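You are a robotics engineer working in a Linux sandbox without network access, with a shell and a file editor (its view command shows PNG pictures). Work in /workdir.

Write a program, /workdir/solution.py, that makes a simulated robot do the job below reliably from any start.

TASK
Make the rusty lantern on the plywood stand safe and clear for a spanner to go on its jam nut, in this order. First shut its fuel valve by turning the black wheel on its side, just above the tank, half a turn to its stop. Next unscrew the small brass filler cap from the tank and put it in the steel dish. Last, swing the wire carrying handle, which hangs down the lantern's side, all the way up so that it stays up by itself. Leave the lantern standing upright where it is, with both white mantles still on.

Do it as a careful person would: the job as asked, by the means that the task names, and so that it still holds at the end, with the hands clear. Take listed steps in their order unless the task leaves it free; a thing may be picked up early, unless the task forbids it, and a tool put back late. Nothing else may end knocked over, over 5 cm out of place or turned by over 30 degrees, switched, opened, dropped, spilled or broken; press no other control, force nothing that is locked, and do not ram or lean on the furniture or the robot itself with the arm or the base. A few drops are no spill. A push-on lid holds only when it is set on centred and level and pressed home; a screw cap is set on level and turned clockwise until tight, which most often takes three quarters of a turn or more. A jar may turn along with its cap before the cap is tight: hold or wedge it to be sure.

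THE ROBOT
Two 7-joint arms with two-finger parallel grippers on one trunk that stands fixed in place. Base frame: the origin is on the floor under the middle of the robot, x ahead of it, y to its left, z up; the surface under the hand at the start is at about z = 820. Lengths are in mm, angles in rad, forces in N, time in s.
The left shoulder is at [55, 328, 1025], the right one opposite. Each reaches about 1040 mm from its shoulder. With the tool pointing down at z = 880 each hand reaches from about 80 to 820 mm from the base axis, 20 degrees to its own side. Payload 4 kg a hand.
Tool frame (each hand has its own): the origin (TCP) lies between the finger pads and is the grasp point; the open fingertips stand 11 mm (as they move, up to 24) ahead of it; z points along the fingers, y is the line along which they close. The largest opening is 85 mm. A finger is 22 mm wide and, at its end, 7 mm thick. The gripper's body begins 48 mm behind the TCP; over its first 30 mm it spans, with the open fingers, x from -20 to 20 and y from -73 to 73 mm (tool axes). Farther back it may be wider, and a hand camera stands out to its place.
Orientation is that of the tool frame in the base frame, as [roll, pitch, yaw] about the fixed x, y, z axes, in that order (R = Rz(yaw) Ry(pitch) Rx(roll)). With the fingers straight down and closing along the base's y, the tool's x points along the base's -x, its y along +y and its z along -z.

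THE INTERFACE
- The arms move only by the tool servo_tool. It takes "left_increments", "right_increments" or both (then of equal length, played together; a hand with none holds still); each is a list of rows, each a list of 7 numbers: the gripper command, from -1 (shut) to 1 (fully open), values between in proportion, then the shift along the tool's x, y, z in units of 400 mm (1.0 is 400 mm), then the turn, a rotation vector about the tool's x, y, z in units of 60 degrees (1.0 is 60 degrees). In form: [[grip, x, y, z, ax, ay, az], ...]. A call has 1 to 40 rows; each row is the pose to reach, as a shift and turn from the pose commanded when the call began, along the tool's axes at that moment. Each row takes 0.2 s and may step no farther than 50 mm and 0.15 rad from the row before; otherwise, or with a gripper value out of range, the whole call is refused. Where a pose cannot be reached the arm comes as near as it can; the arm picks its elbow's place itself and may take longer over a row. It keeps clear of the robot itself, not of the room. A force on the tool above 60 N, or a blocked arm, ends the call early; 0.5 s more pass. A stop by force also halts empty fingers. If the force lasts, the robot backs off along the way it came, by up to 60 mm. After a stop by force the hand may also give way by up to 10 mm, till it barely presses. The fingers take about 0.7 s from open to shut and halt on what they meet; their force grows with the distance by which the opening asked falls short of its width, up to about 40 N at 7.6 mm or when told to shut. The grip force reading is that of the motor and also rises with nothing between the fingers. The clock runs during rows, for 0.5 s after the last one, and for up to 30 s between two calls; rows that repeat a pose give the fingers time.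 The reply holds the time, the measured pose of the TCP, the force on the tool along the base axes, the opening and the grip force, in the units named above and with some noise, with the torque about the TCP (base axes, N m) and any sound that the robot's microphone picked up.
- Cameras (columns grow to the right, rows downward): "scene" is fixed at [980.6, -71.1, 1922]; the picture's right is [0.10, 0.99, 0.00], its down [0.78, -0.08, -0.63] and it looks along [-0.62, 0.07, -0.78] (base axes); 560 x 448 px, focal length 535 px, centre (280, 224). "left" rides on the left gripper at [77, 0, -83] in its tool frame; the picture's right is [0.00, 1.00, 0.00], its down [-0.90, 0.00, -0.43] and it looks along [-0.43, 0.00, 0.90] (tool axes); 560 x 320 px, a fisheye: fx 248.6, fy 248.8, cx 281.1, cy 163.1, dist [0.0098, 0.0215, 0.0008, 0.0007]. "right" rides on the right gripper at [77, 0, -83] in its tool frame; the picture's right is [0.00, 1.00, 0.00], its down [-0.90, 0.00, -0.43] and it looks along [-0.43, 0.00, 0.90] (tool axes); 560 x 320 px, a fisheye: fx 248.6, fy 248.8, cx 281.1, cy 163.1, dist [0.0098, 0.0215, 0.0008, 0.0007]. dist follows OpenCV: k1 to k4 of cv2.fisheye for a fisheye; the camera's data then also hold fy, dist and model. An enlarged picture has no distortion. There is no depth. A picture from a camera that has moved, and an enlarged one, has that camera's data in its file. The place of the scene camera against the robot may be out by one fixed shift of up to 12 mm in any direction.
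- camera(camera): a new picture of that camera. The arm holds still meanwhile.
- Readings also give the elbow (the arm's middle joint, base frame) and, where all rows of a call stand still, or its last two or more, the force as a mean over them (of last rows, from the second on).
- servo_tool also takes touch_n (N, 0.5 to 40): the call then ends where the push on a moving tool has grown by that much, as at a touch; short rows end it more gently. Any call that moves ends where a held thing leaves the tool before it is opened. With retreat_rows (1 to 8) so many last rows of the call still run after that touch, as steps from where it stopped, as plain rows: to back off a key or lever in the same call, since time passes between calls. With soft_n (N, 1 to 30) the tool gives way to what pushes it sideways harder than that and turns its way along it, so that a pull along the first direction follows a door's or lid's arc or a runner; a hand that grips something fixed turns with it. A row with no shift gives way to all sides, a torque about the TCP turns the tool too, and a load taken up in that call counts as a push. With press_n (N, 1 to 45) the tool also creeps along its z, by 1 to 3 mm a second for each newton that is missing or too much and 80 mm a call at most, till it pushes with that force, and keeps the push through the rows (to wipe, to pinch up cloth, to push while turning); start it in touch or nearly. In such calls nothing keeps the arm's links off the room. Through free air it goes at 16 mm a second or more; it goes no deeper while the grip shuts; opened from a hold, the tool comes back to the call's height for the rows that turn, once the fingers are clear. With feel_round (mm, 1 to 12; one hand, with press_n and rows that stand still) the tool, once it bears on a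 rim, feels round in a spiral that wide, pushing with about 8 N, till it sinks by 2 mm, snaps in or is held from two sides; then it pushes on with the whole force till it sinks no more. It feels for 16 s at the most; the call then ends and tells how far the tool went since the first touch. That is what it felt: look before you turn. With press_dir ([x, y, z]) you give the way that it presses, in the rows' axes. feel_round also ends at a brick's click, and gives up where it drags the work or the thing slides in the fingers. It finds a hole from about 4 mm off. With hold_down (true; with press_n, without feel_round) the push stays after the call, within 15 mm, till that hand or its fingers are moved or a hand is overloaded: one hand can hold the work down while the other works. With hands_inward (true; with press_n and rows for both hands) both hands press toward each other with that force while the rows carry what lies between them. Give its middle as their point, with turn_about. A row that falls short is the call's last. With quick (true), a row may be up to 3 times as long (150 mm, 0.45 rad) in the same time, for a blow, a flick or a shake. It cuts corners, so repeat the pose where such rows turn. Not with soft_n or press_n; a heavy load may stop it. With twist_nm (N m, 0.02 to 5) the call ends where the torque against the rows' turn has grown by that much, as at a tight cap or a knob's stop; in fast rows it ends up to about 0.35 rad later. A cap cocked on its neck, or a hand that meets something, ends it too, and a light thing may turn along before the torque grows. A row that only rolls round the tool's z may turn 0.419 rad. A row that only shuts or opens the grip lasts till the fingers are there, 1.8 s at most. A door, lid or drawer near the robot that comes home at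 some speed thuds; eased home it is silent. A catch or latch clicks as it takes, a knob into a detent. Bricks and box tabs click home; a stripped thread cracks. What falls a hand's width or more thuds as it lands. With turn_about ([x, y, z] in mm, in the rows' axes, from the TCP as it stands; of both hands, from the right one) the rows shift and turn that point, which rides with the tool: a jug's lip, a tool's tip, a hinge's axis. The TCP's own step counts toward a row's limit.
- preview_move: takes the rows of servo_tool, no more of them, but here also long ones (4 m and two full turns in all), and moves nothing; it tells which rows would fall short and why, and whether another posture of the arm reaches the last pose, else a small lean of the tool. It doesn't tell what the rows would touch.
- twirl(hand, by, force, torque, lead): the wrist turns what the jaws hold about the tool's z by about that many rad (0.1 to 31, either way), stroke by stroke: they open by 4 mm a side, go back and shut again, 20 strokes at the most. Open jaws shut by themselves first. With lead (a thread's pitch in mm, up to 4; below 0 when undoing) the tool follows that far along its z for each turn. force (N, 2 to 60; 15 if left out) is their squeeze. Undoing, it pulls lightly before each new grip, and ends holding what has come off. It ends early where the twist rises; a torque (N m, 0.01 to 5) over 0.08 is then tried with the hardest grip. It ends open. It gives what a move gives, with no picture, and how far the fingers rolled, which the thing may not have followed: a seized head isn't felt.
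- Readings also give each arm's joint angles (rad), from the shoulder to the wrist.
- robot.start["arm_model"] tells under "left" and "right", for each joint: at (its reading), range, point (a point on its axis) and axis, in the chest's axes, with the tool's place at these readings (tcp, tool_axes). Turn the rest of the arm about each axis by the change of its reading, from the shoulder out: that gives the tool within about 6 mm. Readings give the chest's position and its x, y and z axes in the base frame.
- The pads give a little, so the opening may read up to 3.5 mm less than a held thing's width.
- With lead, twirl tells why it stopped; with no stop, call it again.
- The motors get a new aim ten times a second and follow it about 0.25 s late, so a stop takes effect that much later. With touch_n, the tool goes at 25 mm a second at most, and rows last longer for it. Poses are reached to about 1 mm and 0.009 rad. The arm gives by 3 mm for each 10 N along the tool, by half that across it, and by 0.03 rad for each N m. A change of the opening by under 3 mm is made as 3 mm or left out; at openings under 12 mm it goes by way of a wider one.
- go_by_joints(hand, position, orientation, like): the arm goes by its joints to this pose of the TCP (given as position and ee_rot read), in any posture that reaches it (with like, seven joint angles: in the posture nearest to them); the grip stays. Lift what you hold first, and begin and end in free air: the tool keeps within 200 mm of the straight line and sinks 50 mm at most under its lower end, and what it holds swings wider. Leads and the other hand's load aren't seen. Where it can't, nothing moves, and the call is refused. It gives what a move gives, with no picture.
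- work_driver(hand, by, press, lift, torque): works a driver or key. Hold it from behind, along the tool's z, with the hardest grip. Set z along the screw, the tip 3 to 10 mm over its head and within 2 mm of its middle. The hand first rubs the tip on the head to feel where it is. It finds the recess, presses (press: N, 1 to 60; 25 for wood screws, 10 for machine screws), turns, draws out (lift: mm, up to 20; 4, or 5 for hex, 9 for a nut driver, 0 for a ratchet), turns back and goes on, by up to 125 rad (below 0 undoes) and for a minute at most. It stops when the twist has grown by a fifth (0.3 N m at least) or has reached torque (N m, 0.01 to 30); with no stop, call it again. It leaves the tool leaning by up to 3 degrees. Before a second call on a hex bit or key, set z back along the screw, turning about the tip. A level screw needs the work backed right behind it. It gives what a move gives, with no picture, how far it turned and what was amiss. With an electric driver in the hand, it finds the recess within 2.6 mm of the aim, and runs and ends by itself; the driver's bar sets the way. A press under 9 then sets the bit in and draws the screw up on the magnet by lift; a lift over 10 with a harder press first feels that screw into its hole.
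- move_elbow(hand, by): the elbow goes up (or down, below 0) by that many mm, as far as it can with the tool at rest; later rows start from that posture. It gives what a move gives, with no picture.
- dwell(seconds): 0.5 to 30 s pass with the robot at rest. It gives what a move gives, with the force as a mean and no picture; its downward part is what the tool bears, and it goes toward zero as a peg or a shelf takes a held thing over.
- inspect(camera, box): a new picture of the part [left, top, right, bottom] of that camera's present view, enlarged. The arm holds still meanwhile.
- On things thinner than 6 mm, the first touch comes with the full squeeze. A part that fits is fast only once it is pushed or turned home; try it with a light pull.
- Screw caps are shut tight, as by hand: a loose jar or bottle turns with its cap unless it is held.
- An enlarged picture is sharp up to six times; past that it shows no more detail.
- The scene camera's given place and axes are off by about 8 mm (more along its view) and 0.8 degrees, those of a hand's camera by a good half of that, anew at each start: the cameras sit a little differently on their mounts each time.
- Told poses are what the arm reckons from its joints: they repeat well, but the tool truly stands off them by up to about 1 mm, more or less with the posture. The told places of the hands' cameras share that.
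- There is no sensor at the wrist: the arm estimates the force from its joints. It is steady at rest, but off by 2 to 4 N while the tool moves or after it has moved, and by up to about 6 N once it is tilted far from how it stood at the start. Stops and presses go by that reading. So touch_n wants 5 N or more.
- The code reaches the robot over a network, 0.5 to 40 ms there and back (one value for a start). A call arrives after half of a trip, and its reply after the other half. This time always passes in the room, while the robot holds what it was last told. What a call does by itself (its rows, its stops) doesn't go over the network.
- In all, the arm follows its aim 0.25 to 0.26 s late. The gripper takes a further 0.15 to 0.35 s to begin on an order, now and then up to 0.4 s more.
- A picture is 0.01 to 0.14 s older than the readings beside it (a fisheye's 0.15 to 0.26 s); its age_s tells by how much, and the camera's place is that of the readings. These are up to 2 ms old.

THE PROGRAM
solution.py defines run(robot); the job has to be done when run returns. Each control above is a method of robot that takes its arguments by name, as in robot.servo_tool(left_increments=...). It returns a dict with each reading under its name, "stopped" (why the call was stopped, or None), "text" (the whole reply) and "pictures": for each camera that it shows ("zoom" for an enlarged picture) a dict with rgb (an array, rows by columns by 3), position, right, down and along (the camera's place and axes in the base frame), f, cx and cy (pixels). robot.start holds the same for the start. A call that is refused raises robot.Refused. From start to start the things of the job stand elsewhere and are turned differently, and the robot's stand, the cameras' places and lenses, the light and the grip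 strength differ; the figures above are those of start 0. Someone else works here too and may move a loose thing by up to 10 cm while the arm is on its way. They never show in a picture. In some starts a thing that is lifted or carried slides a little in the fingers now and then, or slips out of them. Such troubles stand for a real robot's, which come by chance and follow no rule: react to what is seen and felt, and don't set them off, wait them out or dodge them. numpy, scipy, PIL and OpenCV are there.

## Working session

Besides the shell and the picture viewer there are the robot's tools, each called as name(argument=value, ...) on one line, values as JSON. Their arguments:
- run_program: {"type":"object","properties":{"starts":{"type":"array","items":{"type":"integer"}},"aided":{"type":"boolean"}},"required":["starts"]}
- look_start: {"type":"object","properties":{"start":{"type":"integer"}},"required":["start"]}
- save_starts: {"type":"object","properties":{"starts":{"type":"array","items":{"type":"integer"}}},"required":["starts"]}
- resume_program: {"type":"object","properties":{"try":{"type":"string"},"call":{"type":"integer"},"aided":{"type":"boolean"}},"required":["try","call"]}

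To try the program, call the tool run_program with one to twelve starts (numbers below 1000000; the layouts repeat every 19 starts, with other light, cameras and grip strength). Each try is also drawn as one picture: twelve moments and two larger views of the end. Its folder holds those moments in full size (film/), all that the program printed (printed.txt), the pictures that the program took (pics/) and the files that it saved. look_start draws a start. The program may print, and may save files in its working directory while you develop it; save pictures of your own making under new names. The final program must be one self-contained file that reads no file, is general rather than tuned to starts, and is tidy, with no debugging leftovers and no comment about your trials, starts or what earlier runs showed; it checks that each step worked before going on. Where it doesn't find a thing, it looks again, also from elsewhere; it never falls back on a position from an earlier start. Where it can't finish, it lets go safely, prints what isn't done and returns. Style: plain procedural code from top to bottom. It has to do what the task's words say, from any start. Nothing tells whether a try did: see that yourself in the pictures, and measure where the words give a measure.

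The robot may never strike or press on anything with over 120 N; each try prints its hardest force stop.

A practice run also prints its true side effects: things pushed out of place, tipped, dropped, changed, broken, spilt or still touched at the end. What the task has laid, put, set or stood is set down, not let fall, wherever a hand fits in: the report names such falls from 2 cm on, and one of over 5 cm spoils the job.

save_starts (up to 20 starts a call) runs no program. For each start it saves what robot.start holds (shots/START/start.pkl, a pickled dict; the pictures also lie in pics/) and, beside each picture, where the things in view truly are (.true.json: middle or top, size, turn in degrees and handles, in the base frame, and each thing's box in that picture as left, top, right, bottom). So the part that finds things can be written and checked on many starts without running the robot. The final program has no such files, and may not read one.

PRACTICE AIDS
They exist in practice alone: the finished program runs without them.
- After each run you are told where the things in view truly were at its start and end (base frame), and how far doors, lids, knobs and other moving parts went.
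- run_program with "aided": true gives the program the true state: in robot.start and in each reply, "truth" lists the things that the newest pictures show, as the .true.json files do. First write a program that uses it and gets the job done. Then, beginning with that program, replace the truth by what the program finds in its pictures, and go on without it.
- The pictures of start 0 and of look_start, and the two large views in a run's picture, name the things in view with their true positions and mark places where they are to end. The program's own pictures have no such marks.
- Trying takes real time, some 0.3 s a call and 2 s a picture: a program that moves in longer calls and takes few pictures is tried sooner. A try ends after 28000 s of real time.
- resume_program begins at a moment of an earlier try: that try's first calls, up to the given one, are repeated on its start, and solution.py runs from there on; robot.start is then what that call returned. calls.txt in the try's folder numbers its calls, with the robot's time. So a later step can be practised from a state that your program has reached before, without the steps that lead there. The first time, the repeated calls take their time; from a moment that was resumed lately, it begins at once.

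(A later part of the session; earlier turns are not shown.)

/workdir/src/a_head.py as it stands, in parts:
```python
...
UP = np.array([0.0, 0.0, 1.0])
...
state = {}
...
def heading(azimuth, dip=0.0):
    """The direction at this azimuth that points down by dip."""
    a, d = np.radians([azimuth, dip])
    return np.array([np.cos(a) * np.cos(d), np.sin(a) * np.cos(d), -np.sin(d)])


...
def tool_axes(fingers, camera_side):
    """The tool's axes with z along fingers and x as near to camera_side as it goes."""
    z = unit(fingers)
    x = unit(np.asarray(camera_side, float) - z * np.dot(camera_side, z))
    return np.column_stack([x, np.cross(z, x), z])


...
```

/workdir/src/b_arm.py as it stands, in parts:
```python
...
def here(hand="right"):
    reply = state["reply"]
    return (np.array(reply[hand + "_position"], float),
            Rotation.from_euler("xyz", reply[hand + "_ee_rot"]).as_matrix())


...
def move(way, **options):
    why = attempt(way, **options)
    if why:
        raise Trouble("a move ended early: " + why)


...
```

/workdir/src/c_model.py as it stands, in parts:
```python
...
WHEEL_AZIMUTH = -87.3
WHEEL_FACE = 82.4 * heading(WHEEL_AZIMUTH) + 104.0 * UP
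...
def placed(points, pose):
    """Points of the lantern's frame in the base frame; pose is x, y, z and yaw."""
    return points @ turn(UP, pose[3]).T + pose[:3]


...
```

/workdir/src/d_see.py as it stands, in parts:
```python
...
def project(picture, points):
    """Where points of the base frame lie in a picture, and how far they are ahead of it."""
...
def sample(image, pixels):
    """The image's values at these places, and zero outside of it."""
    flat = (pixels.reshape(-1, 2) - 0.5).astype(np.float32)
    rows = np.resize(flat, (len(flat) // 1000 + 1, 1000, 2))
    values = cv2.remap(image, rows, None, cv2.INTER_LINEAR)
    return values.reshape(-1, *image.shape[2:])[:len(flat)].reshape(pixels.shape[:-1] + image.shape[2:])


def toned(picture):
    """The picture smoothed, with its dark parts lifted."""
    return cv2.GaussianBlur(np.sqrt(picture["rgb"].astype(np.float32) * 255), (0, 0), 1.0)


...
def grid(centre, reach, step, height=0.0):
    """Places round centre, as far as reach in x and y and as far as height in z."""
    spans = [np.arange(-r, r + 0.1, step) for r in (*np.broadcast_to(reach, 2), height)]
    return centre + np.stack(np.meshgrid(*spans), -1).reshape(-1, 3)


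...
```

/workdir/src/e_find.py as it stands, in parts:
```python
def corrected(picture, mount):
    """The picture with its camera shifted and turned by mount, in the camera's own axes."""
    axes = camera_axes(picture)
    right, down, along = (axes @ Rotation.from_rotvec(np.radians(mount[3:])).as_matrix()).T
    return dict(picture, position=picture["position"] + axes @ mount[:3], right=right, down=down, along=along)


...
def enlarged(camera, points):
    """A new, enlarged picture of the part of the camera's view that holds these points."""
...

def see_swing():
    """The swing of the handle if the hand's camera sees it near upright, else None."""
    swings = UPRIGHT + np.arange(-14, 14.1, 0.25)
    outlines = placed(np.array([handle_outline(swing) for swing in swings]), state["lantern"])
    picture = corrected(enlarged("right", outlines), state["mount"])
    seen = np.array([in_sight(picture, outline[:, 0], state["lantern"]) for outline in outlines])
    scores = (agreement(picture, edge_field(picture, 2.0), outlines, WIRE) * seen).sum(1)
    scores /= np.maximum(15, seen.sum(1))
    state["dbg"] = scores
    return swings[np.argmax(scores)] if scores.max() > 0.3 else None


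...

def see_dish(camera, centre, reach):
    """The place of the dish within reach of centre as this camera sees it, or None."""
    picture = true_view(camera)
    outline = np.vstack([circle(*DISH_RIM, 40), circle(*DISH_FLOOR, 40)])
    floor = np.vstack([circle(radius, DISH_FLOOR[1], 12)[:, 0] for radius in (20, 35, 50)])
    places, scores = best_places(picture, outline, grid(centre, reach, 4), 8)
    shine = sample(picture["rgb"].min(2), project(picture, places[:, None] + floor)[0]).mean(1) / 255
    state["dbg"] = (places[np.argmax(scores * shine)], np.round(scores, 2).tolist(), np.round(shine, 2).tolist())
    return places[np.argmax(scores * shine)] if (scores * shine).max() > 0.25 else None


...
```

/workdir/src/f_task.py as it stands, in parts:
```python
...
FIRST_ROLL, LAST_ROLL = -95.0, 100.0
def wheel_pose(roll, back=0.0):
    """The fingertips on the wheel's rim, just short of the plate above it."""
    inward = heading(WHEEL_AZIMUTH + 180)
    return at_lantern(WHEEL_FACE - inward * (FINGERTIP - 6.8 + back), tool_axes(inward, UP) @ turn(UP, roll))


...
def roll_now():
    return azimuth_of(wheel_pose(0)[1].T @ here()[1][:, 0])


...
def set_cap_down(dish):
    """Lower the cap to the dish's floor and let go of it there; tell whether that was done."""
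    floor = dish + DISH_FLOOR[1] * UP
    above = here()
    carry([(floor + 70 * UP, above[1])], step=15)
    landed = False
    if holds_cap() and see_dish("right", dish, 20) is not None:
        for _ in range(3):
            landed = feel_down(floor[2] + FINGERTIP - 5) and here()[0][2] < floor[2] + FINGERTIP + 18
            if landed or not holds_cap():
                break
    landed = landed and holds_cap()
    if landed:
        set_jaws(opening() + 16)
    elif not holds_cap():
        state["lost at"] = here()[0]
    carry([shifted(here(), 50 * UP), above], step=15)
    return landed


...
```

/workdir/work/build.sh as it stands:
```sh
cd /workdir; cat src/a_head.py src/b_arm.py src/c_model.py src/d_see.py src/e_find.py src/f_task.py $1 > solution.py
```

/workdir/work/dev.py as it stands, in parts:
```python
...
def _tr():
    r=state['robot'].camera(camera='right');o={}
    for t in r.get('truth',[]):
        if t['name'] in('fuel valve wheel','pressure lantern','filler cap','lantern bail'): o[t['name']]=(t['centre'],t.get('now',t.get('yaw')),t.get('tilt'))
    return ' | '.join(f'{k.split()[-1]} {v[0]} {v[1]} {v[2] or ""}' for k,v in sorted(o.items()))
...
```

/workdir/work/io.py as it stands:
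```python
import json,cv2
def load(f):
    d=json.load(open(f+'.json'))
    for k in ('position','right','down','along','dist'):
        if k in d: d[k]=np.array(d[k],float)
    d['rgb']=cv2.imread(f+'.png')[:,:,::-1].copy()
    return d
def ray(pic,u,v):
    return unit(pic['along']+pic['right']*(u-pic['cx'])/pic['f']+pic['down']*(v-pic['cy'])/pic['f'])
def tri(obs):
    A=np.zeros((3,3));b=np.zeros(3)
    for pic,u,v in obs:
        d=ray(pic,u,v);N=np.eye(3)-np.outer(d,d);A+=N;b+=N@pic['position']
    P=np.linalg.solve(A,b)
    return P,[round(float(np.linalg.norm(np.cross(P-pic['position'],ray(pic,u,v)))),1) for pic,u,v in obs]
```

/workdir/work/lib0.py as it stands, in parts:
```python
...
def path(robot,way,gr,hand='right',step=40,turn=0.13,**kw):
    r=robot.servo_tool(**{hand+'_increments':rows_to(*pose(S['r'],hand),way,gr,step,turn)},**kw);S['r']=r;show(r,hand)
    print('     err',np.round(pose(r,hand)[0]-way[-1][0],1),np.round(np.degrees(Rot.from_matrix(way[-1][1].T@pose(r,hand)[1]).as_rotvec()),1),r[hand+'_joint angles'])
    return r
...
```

View /tmp/m.png

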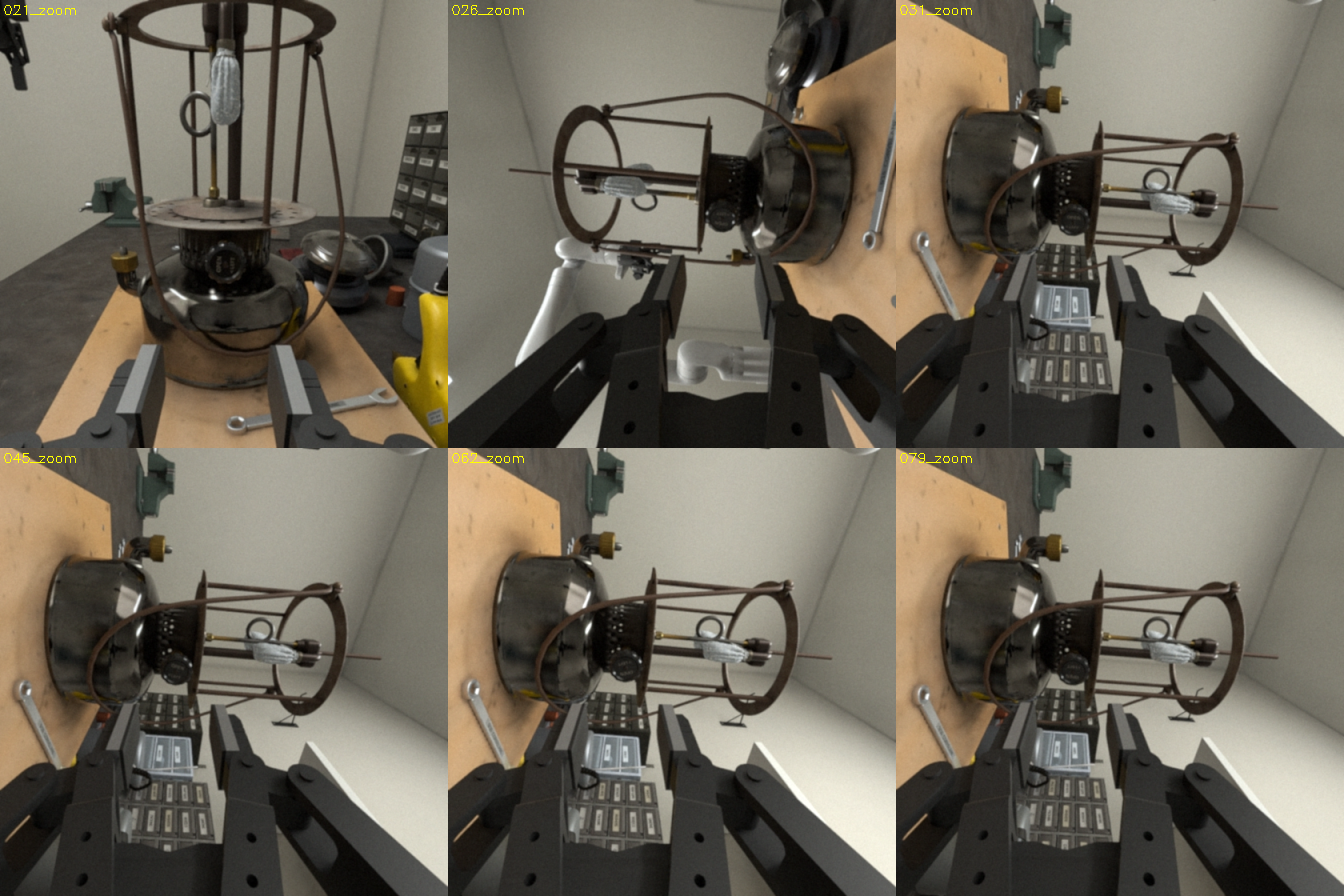

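```bash
cd /workdir && python3 - <<'E'
import re
p='src/e_find.py'; s=open(p).read()
s=s.replace('''def see_dish(camera, centre, reach):''','''def see_dish(camera, centre, reach, least=0.25):''')
s=s.replace('''(scores * shine).max() > 0.25 else None''','''(scores * shine).max() > least else None''')
s=s.replace('''def see_swing():''','''def wheel_print():
    """The print on the wheel's face as seen square on, in pixels of a tenth of a millimetre."""
    face = grid(np.zeros(3), 12, 0.1 - 1e-9)[..., :3] @ tool_axes(heading(WHEEL_AZIMUTH + 180), UP).T + WHEEL_FACE
    points = placed(face, state["lantern"])
    picture = corrected(enlarged("right", points), state["mount"])
    side = int(np.sqrt(len(points)))
    return sample(toned(picture).mean(2), project(picture, points)[0]).reshape(side, side)


def see_swing():''')
open(p,'w').write(s)
p='src/f_task.py'; s=open(p).read()
s=s.replace('see_dish("right", dish, 20) is not None','see_dish("right", dish, 20, least=0.1) is not None')
open(p,'w').write(s)
E
cat > work/dev_wheel.py <<'E'

_look=look
_n=[0]
def look():
    _look()
    if state.get('in_valve') and np.linalg.norm(here()[0]-placed(WHEEL_FACE,state['lantern']))<140:
        np.save(f'print_{_n[0]}.npy',wheel_print()); print('print',_n[0],round(roll_now()),_tr()); _n[0]+=1
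_sv=shut_valve
def shut_valve():
    state['in_valve']=True
    _sv()
    for roll,back in ((0,110),(0,70),(FIRST_ROLL,70)):
        move([wheel_pose(roll,back)]); look()
    move([wheel_pose(0,200)])
    state['in_valve']=False
E
cat work/dev.py work/dev_wheel.py > /tmp/d.py; sh work/build.sh /tmp/d.py; python3 -c "import solution"
```

```text
(no output)
```

run_program(starts=[6,7,8,9], aided=true)

```text
start 6: the program crashed; ended at 38 s after 22 calls; force stops 0; side effects: none; picture: runs/019_start6/film.png
truly, at the start (base frame, mm): fuel valve wheel middle [604.0, 124.0, 989.0], turned to 180.0 degrees (shut 0.0, open 180.0); pressure lantern middle [590.0, 200.0, 1052.0], turned -90.0 degrees; parts dish top [243.0, -79.0, 834.0], turned 46.0 degrees; lantern bail middle [620.0, 158.0, 1003.0], turned to -0.0 degrees (shut 0.0, open 160.0); filler cap middle [513.0, 197.0, 968.0], turned -90.0 degrees; lantern mantle middle [601.0, 224.0, 1089.0], turned -90.0 degrees; looped generator tube middle [580.0, 196.0, 1069.0], turned -90.0 degrees; lantern mantle middle [601.0, 181.0, 1088.0], turned -90.0 degrees; generator jam nut middle [592.0, 194.0, 1023.0], turned to 0.0 degrees (shut 0.0, open 1440.0); pump plunger middle [480.0, -200.0, 830.0], slid to 0.0 (shut 0.0, open 90.0); lighter trigger middle [524.0, -209.0, 829.0], slid to -0.0 (shut 0.0, open 9.0); wire brush middle [400.0, -520.0, 840.0], turned -82.0 degrees; long gas lighter middle [536.0, -233.0, 829.0], turned -90.0 degrees; brass hand pump middle [480.0, -130.0, 830.0], turned 90.0 degrees; plywood work stand middle [600.0, 181.0, 852.0], turned -84.0 degrees; hard foam pad middle [630.0, 422.0, 840.0], turned -90.0 degrees
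truly, at the end (base frame, mm): fuel valve wheel middle [604.0, 124.0, 989.0], turned to 180.0 degrees (shut 0.0, open 180.0); pressure lantern middle [590.0, 200.0, 1052.0], turned -90.0 degrees; parts dish top [243.0, -79.0, 834.0], turned 46.0 degrees; lantern bail middle [620.0, 158.0, 1003.0], turned to -0.0 degrees (shut 0.0, open 160.0); five-sixteenths spanner middle [670.0, 104.0, 887.0], turned 18.0 degrees; generator jam nut middle [592.0, 194.0, 1023.0], turned to 0.0 degrees (shut 0.0, open 1440.0); lantern mantle middle [601.0, 181.0, 1088.0], turned -90.0 degrees; glue drip tile middle [760.0, -30.0, 823.0], turned -78.0 degrees; looped generator tube middle [580.0, 196.0, 1069.0], turned -90.0 degrees; plywood work stand middle [600.0, 181.0, 852.0], turned -84.0 degrees; right mantle holder middle [601.0, 179.0, 1112.0], turned to -0.0 degrees (shut 0.0, open 8.0); filler cap middle [513.0, 197.0, 968.0], turned -90.0 degrees; brass hand pump middle [480.0, -130.0, 830.0], turned 90.0 degrees; long gas lighter middle [536.0, -233.0, 829.0], turned -90.0 degrees; lantern mantle middle [601.0, 224.0, 1089.0], turned -90.0 degrees; lighter trigger middle [524.0, -209.0, 829.0], slid to -0.0 (shut 0.0, open 9.0)
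truly, parts that move: fuel valve wheel turns from 0 (shut) to 180 (open) degrees: 180 at the start, 180 to 180 on the way, 180 at the end; lantern bail turns from 0 (shut) to 160 (open) degrees: -0 at the start, -0 to -0 on the way, -0 at the end; generator jam nut turns from 0 (shut) to 1440 (open) degrees: 0 at the start, 0 to 0 on the way, 0 at the end; pump plunger slides from 0 (shut) to 90 (open) mm: 0 at the start, 0 to 0 on the way, 0 at the end; lighter trigger slides from 0 (shut) to 9 (open) mm: -0 at the start, -0 to -0 on the way, -0 at the end; left mantle holder turns from 0 (shut) to 8 (open) degrees: 0 at the start, 0 to 0 on the way, 0 at the end; right mantle holder turns from 0 (shut) to 8 (open) degrees: -0 at the start, -0 to -0 on the way, -0 at the end
6 spot_lantern -> True [602. 193. 885.  -2.] 
10 see_dish -> [250. -80. 820.] ([0.7, 0.34, 0.32], [0.75, 0.4, 0.22]) 
27 see_lantern -> True [0.46, 0.46, 0.46, 0.21, 0.23] [604.  198.  882.4  -0.2] m [ 0.3  0.1 -0.3] 
34 see_lantern -> True [0.56, 0.56, 0.56, 0.22, 0.31] [601.5 200.6 885.   -0.3] m [ 3.2 -3.  -2.1] 
Traceback (most recent call last):
  File "solution.py", line 1017, in run
    step()
    ~~~~^^
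  File "solution.py", line 1071, in shut_valve
    _sv()
    ~~~^^
  File "solution.py", line 707, in shut_valve
    look()
    ~~~~^^
  File "solution.py", line 1067, in look
    np.save(f'print_{_n[0]}.npy',wheel_print()); print('print',_n[0],round(roll_now()),_tr()); _n[0]+=1
                                 ~~~~~~~~~~~^^
  File "solution.py", line 560, in wheel_print
    return sample(toned(picture).mean(2), project(picture, points)[0]).reshape(side, side)
           ~~~~~~~~~~~~~~~~~~~~~~~~~~~~~~~~~~~~~~~~~~~~~~~~~~~~~~~~~~~~~~~~~~~^^^^^^^^^^^^
ValueError: cannot reshape array of size 117128 into shape (342,342)

start 7: the program crashed; ended at 37 s after 22 calls; force stops 0; side effects: none; picture: runs/019_start7/film.png
truly, at the start (base frame, mm): fuel valve wheel middle [654.0, 74.0, 989.0], turned to 180.0 degrees (shut 0.0, open 180.0); pressure lantern middle [640.0, 150.0, 1052.0], turned -90.0 degrees; parts dish top [321.0, -47.0, 834.0], turned 90.0 degrees; lantern bail middle [670.0, 108.0, 1003.0], turned to -0.0 degrees (shut 0.0, open 160.0); filler cap middle [563.0, 147.0, 968.0], turned -90.0 degrees; lantern mantle middle [651.0, 174.0, 1089.0], turned -90.0 degrees; looped generator tube middle [630.0, 146.0, 1069.0], turned -90.0 degrees; right mantle holder middle [651.0, 129.0, 1112.0], turned to -0.0 degrees (shut 0.0, open 8.0); generator jam nut middle [642.0, 144.0, 1023.0], turned to 0.0 degrees (shut 0.0, open 1440.0); lantern mantle middle [651.0, 131.0, 1088.0], turned -90.0 degrees; pump plunger middle [530.0, -250.0, 830.0], slid to 0.0 (shut 0.0, open 90.0); lighter trigger middle [574.0, -259.0, 829.0], slid to -0.0 (shut 0.0, open 9.0); brass hand pump middle [530.0, -180.0, 830.0], turned 90.0 degrees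; long gas lighter middle [586.0, -283.0, 829.0], turned -90.0 degrees; wire brush middle [450.0, -570.0, 840.0], turned -82.0 degrees; hard foam pad middle [680.0, 372.0, 840.0], turned -90.0 degrees
truly, at the end (base frame, mm): fuel valve wheel middle [654.0, 74.0, 989.0], turned to 180.0 degrees (shut 0.0, open 180.0); pressure lantern middle [640.0, 150.0, 1052.0], turned -90.0 degrees; parts dish top [321.0, -47.0, 834.0], turned 90.0 degrees; lantern bail middle [670.0, 108.0, 1003.0], turned to -0.0 degrees (shut 0.0, open 160.0); five-sixteenths spanner middle [720.0, 54.0, 887.0], turned 18.0 degrees; generator jam nut middle [642.0, 144.0, 1023.0], turned to 0.0 degrees (shut 0.0, open 1440.0); lantern mantle middle [651.0, 131.0, 1088.0], turned -90.0 degrees; looped generator tube middle [630.0, 146.0, 1069.0], turned -90.0 degrees; right mantle holder middle [651.0, 129.0, 1112.0], turned to -0.0 degrees (shut 0.0, open 8.0); glue drip tile middle [810.0, -80.0, 823.0], turned -78.0 degrees; plywood work stand middle [650.0, 131.0, 852.0], turned -84.0 degrees; filler cap middle [563.0, 147.0, 968.0], turned -90.0 degrees; brass hand pump middle [530.0, -180.0, 830.0], turned 90.0 degrees; long gas lighter middle [586.0, -283.0, 829.0], turned -90.0 degrees; lantern mantle middle [651.0, 174.0, 1089.0], turned -90.0 degrees; lighter trigger middle [574.0, -259.0, 829.0], slid to -0.0 (shut 0.0, open 9.0)
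truly, parts that move: fuel valve wheel turns from 0 (shut) to 180 (open) degrees: 180 at the start, 180 to 180 on the way, 180 at the end; lantern bail turns from 0 (shut) to 160 (open) degrees: -0 at the start, -0 to -0 on the way, -0 at the end; right mantle holder turns from 0 (shut) to 8 (open) degrees: -0 at the start, -0 to -0 on the way, -0 at the end; generator jam nut turns from 0 (shut) to 1440 (open) degrees: 0 at the start, 0 to 0 on the way, 0 at the end; pump plunger slides from 0 (shut) to 90 (open) mm: 0 at the start, 0 to 0 on the way, 0 at the end; lighter trigger slides from 0 (shut) to 9 (open) mm: -0 at the start, -0 to -0 on the way, -0 at the end
6 spot_lantern -> True [665. 172. 885.   0.] 
9 see_dish -> [338. -28. 820.] ([0.64, 0.38, 0.32], [0.54, 0.36, 0.23]) 
26 see_lantern -> True [0.36, 0.49, 0.36, 0.36] [650.2 151.6 884.4  -0.2] m [ 0.1  0.  -0. ] 
34 see_lantern -> True [0.56, 0.56, 0.56, 0.26, 0.27] [651.2 152.1 885.3  -0.3] m [ 0.9 -0.1 -0.5] 
Traceback (most recent call last):
  File "solution.py", line 1017, in run
    step()
    ~~~~^^
  File "solution.py", line 1071, in shut_valve
    _sv()
    ~~~^^
  File "solution.py", line 707, in shut_valve
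    look()
    ~~~~^^
  File "solution.py", line 1067, in look
    np.save(f'print_{_n[0]}.npy',wheel_print()); print('print',_n[0],round(roll_now()),_tr()); _n[0]+=1
                                 ~~~~~~~~~~~^^
  File "solution.py", line 560, in wheel_print
    return sample(toned(picture).mean(2), project(picture, points)[0]).reshape(side, side)
           ~~~~~~~~~~~~~~~~~~~~~~~~~~~~~~~~~~~~~~~~~~~~~~~~~~~~~~~~~~~~~~~~~~~^^^^^^^^^^^^
ValueError: cannot reshape array of size 117128 into shape (342,342)

start 8: the program crashed; ended at 41 s after 22 calls; force stops 0; side effects: none; picture: runs/019_start8/film.png
truly, at the start (base frame, mm): fuel valve wheel middle [654.0, 124.0, 989.0], turned to 180.0 degrees (shut 0.0, open 180.0); pressure lantern middle [640.0, 200.0, 1052.0], turned -90.0 degrees; parts dish top [357.0, -257.0, 834.0], turned -119.0 degrees; lantern bail middle [670.0, 158.0, 1003.0], turned to -0.0 degrees (shut 0.0, open 160.0); filler cap middle [563.0, 197.0, 968.0], turned -90.0 degrees; lantern mantle middle [651.0, 224.0, 1089.0], turned -90.0 degrees; looped generator tube middle [630.0, 196.0, 1069.0], turned -90.0 degrees; steel parts dish middle [357.0, -257.0, 841.0], turned -119.0 degrees; right mantle holder middle [651.0, 179.0, 1112.0], turned to -0.0 degrees (shut 0.0, open 8.0); lantern mantle middle [651.0, 181.0, 1088.0], turned -90.0 degrees; generator jam nut middle [642.0, 194.0, 1023.0], turned to 0.0 degrees (shut 0.0, open 1440.0); pump plunger middle [530.0, -200.0, 830.0], slid to 0.0 (shut 0.0, open 90.0); wire brush middle [450.0, -520.0, 840.0], turned -82.0 degrees; lighter trigger middle [574.0, -209.0, 829.0], slid to -0.0 (shut 0.0, open 9.0); brass hand pump middle [530.0, -130.0, 830.0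], turned 90.0 degrees; long gas lighter middle [586.0, -233.0, 829.0], turned -90.0 degrees
truly, at the end (base frame, mm): fuel valve wheel middle [654.0, 124.0, 989.0], turned to 180.0 degrees (shut 0.0, open 180.0); pressure lantern middle [640.0, 200.0, 1052.0], turned -90.0 degrees; parts dish top [357.0, -257.0, 834.0], turned -119.0 degrees; lantern bail middle [670.0, 158.0, 1003.0], turned to -0.0 degrees (shut 0.0, open 160.0); five-sixteenths spanner middle [720.0, 104.0, 887.0], turned 18.0 degrees; generator jam nut middle [642.0, 194.0, 1023.0], turned to 0.0 degrees (shut 0.0, open 1440.0); lantern mantle middle [651.0, 181.0, 1088.0], turned -90.0 degrees; glue drip tile middle [810.0, -30.0, 823.0], turned -78.0 degrees; looped generator tube middle [630.0, 196.0, 1069.0], turned -90.0 degrees; plywood work stand middle [650.0, 181.0, 852.0], turned -84.0 degrees; right mantle holder middle [651.0, 179.0, 1112.0], turned to -0.0 degrees (shut 0.0, open 8.0); filler cap middle [563.0, 197.0, 968.0], turned -90.0 degrees; brass hand pump middle [530.0, -130.0, 830.0], turned 90.0 degrees; long gas lighter middle [586.0, -233.0, 829.0], turned -90.0 degrees; lantern mantle middle [651.0, 224.0, 1089.0], turned -90.0 degrees; lighter trigger middle [574.0, -209.0, 829.0], slid to -0.0 (shut 0.0, open 9.0)
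truly, parts that move: fuel valve wheel turns from 0 (shut) to 180 (open) degrees: 180 at the start, 180 to 180 on the way, 180 at the end; lantern bail turns from 0 (shut) to 160 (open) degrees: -0 at the start, -0 to -0 on the way, -0 at the end; right mantle holder turns from 0 (shut) to 8 (open) degrees: -0 at the start, -0 to -0 on the way, -0 at the end; generator jam nut turns from 0 (shut) to 1440 (open) degrees: 0 at the start, 0 to 0 on the way, 0 at the end; pump plunger slides from 0 (shut) to 90 (open) mm: 0 at the start, 0 to 0 on the way, 0 at the end; lighter trigger slides from 0 (shut) to 9 (open) mm: -0 at the start, -0 to -0 on the way, -0 at the end
6 spot_lantern -> True [662. 198. 885.   0.] 
9 see_dish -> [ 370. -264.  820.] ([0.77, 0.37, 0.36], [0.85, 0.69, 0.3]) 
30 see_lantern -> True [0.49, 0.49, 0.24, 0.21] [658.7 204.2 882.9  -0.1] m [ 0.2  0.2 -0.2] 
37 see_lantern -> True [0.58, 0.58, 0.58, 0.22, 0.3] [654.2 207.  883.7  -0.1] m [ 1.5 -4.8 -1.9] 
Traceback (most recent call last):
  File "solution.py", line 1017, in run
    step()
    ~~~~^^
  File "solution.py", line 1071, in shut_valve
    _sv()
    ~~~^^
  File "solution.py", line 707, in shut_valve
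    look()
    ~~~~^^
  File "solution.py", line 1067, in look
    np.save(f'print_{_n[0]}.npy',wheel_print()); print('print',_n[0],round(roll_now()),_tr()); _n[0]+=1
                                 ~~~~~~~~~~~^^
  File "solution.py", line 560, in wheel_print
    return sample(toned(picture).mean(2), project(picture, points)[0]).reshape(side, side)
           ~~~~~~~~~~~~~~~~~~~~~~~~~~~~~~~~~~~~~~~~~~~~~~~~~~~~~~~~~~~~~~~~~~~^^^^^^^^^^^^
ValueError: cannot reshape array of size 117128 into shape (342,342)

start 9: the program crashed; ended at 37 s after 22 calls; force stops 0; side effects: none; picture: runs/019_start9/film.png
truly, at the start (base frame, mm): fuel valve wheel middle [654.0, 124.0, 989.0], turned to 180.0 degrees (shut 0.0, open 180.0); pressure lantern middle [640.0, 200.0, 1052.0], turned -90.0 degrees; parts dish top [323.0, -84.0, 834.0], turned -144.0 degrees; lantern bail middle [670.0, 158.0, 1003.0], turned to -0.0 degrees (shut 0.0, open 160.0); filler cap middle [563.0, 197.0, 968.0], turned -90.0 degrees; lantern mantle middle [651.0, 224.0, 1089.0], turned -90.0 degrees; looped generator tube middle [630.0, 196.0, 1069.0], turned -90.0 degrees; right mantle holder middle [651.0, 179.0, 1112.0], turned to -0.0 degrees (shut 0.0, open 8.0); lantern mantle middle [651.0, 181.0, 1088.0], turned -90.0 degrees; generator jam nut middle [642.0, 194.0, 1023.0], turned to 0.0 degrees (shut 0.0, open 1440.0); pump plunger middle [530.0, -200.0, 830.0], slid to 0.0 (shut 0.0, open 90.0); wire brush middle [450.0, -520.0, 840.0], turned -82.0 degrees; lighter trigger middle [574.0, -209.0, 829.0], slid to -0.0 (shut 0.0, open 9.0); steel parts dish middle [323.0, -84.0, 841.0], turned -144.0 degrees; brass hand pump middle [530.0, -130.0, 830.0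], turned 90.0 degrees; long gas lighter middle [586.0, -233.0, 829.0], turned -90.0 degrees
truly, at the end (base frame, mm): fuel valve wheel middle [654.0, 124.0, 989.0], turned to 180.0 degrees (shut 0.0, open 180.0); pressure lantern middle [640.0, 200.0, 1052.0], turned -90.0 degrees; parts dish top [323.0, -84.0, 834.0], turned -144.0 degrees; lantern bail middle [670.0, 158.0, 1003.0], turned to -0.0 degrees (shut 0.0, open 160.0); five-sixteenths spanner middle [720.0, 104.0, 887.0], turned 18.0 degrees; generator jam nut middle [642.0, 194.0, 1023.0], turned to 0.0 degrees (shut 0.0, open 1440.0); lantern mantle middle [651.0, 181.0, 1088.0], turned -90.0 degrees; looped generator tube middle [630.0, 196.0, 1069.0], turned -90.0 degrees; right mantle holder middle [651.0, 179.0, 1112.0], turned to -0.0 degrees (shut 0.0, open 8.0); glue drip tile middle [810.0, -30.0, 823.0], turned -78.0 degrees; plywood work stand middle [650.0, 181.0, 852.0], turned -84.0 degrees; filler cap middle [563.0, 197.0, 968.0], turned -90.0 degrees; brass hand pump middle [530.0, -130.0, 830.0], turned 90.0 degrees; long gas lighter middle [586.0, -233.0, 829.0], turned -90.0 degrees; lantern mantle middle [651.0, 224.0, 1089.0], turned -90.0 degrees; lighter trigger middle [574.0, -209.0, 829.0], slid to -0.0 (shut 0.0, open 9.0)
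truly, parts that move: fuel valve wheel turns from 0 (shut) to 180 (open) degrees: 180 at the start, 180 to 180 on the way, 180 at the end; lantern bail turns from 0 (shut) to 160 (open) degrees: -0 at the start, -0 to -0 on the way, -0 at the end; right mantle holder turns from 0 (shut) to 8 (open) degrees: -0 at the start, -0 to -0 on the way, -0 at the end; generator jam nut turns from 0 (shut) to 1440 (open) degrees: 0 at the start, 0 to 0 on the way, 0 at the end; pump plunger slides from 0 (shut) to 90 (open) mm: 0 at the start, 0 to 0 on the way, 0 at the end; lighter trigger slides from 0 (shut) to 9 (open) mm: -0 at the start, -0 to -0 on the way, -0 at the end; left mantle holder turns from 0 (shut) to 8 (open) degrees: 0 at the start, 0 to 0 on the way, 0 at the end
6 spot_lantern -> True [662. 183. 885.   2.] 
9 see_dish -> [ 346. -100.  820.] ([0.72, 0.31, 0.31], [0.93, 0.28, 0.76]) 
26 see_lantern -> True [0.5, 0.5, 0.5, 0.25, 0.24] [654.8 202.  887.7  -0.5] m [-0.4 -0.1  0.2] 
34 see_lantern -> True [0.57, 0.57, 0.57, 0.24, 0.3] [651.1 203.8 885.1  -0.2] m [-2.3 -2.2  0.6] 
Traceback (most recent call last):
  File "solution.py", line 1017, in run
    step()
    ~~~~^^
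  File "solution.py", line 1071, in shut_valve
    _sv()
    ~~~^^
  File "solution.py", line 707, in shut_valve
    look()
    ~~~~^^
  File "solution.py", line 1067, in look
    np.save(f'print_{_n[0]}.npy',wheel_print()); print('print',_n[0],round(roll_now()),_tr()); _n[0]+=1
                                 ~~~~~~~~~~~^^
  File "solution.py", line 560, in wheel_print
    return sample(toned(picture).mean(2), project(picture, points)[0]).reshape(side, side)
           ~~~~~~~~~~~~~~~~~~~~~~~~~~~~~~~~~~~~~~~~~~~~~~~~~~~~~~~~~~~~~~~~~~~^^^^^^^^^^^^
ValueError: cannot reshape array of size 117128 into shape (342,342)
```

```bash
cd /workdir && python3 - <<'E'
p='src/e_find.py'; s=open(p).read()
a=s.index('def wheel_print'); b=s.index('def see_swing')
s=s[:a]+'''def wheel_print():
    """The print on the wheel's face as seen square on, in pixels of a tenth of a millimetre."""
    face = grid(np.zeros(3), 120, 1) / 10 @ tool_axes(heading(WHEEL_AZIMUTH + 180), UP).T + WHEEL_FACE
    points = placed(face, state["lantern"]).reshape(241, 241, 3)
    picture = corrected(enlarged("right", points), state["mount"])
    return sample(toned(picture).mean(2), project(picture, points)[0])


'''+s[b:]
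open(p,'w').write(s)
E
sh work/build.sh /tmp/d.py; python3 - <<'E'
import sys; sys.path.insert(0,'/workdir'); sys.path.insert(0,'/workdir/work')
import importlib.util, numpy as np
sp=importlib.util.spec_from_file_location('wio','/workdir/work/io.py'); wio=importlib.util.module_from_spec(sp); sp.loader.exec_module(wio)
import solution as S
pic=wio.load('/workdir/runs/018_start3/pics/021_zoom')
S.enlarged=lambda c,p:pic
S.state.update(lantern=np.array([650,150,885,0.]),mount=np.zeros(6))
print(S.wheel_print().shape)
E
```

```text
Traceback (most recent call last):
  File "<stdin>", line 5, in <module>
  File "/workdir/work/io.py", line 5, in load
    if k in d: d[k]=np.array(d[k],float)
                    ^^
NameError: name 'np' is not defined
```

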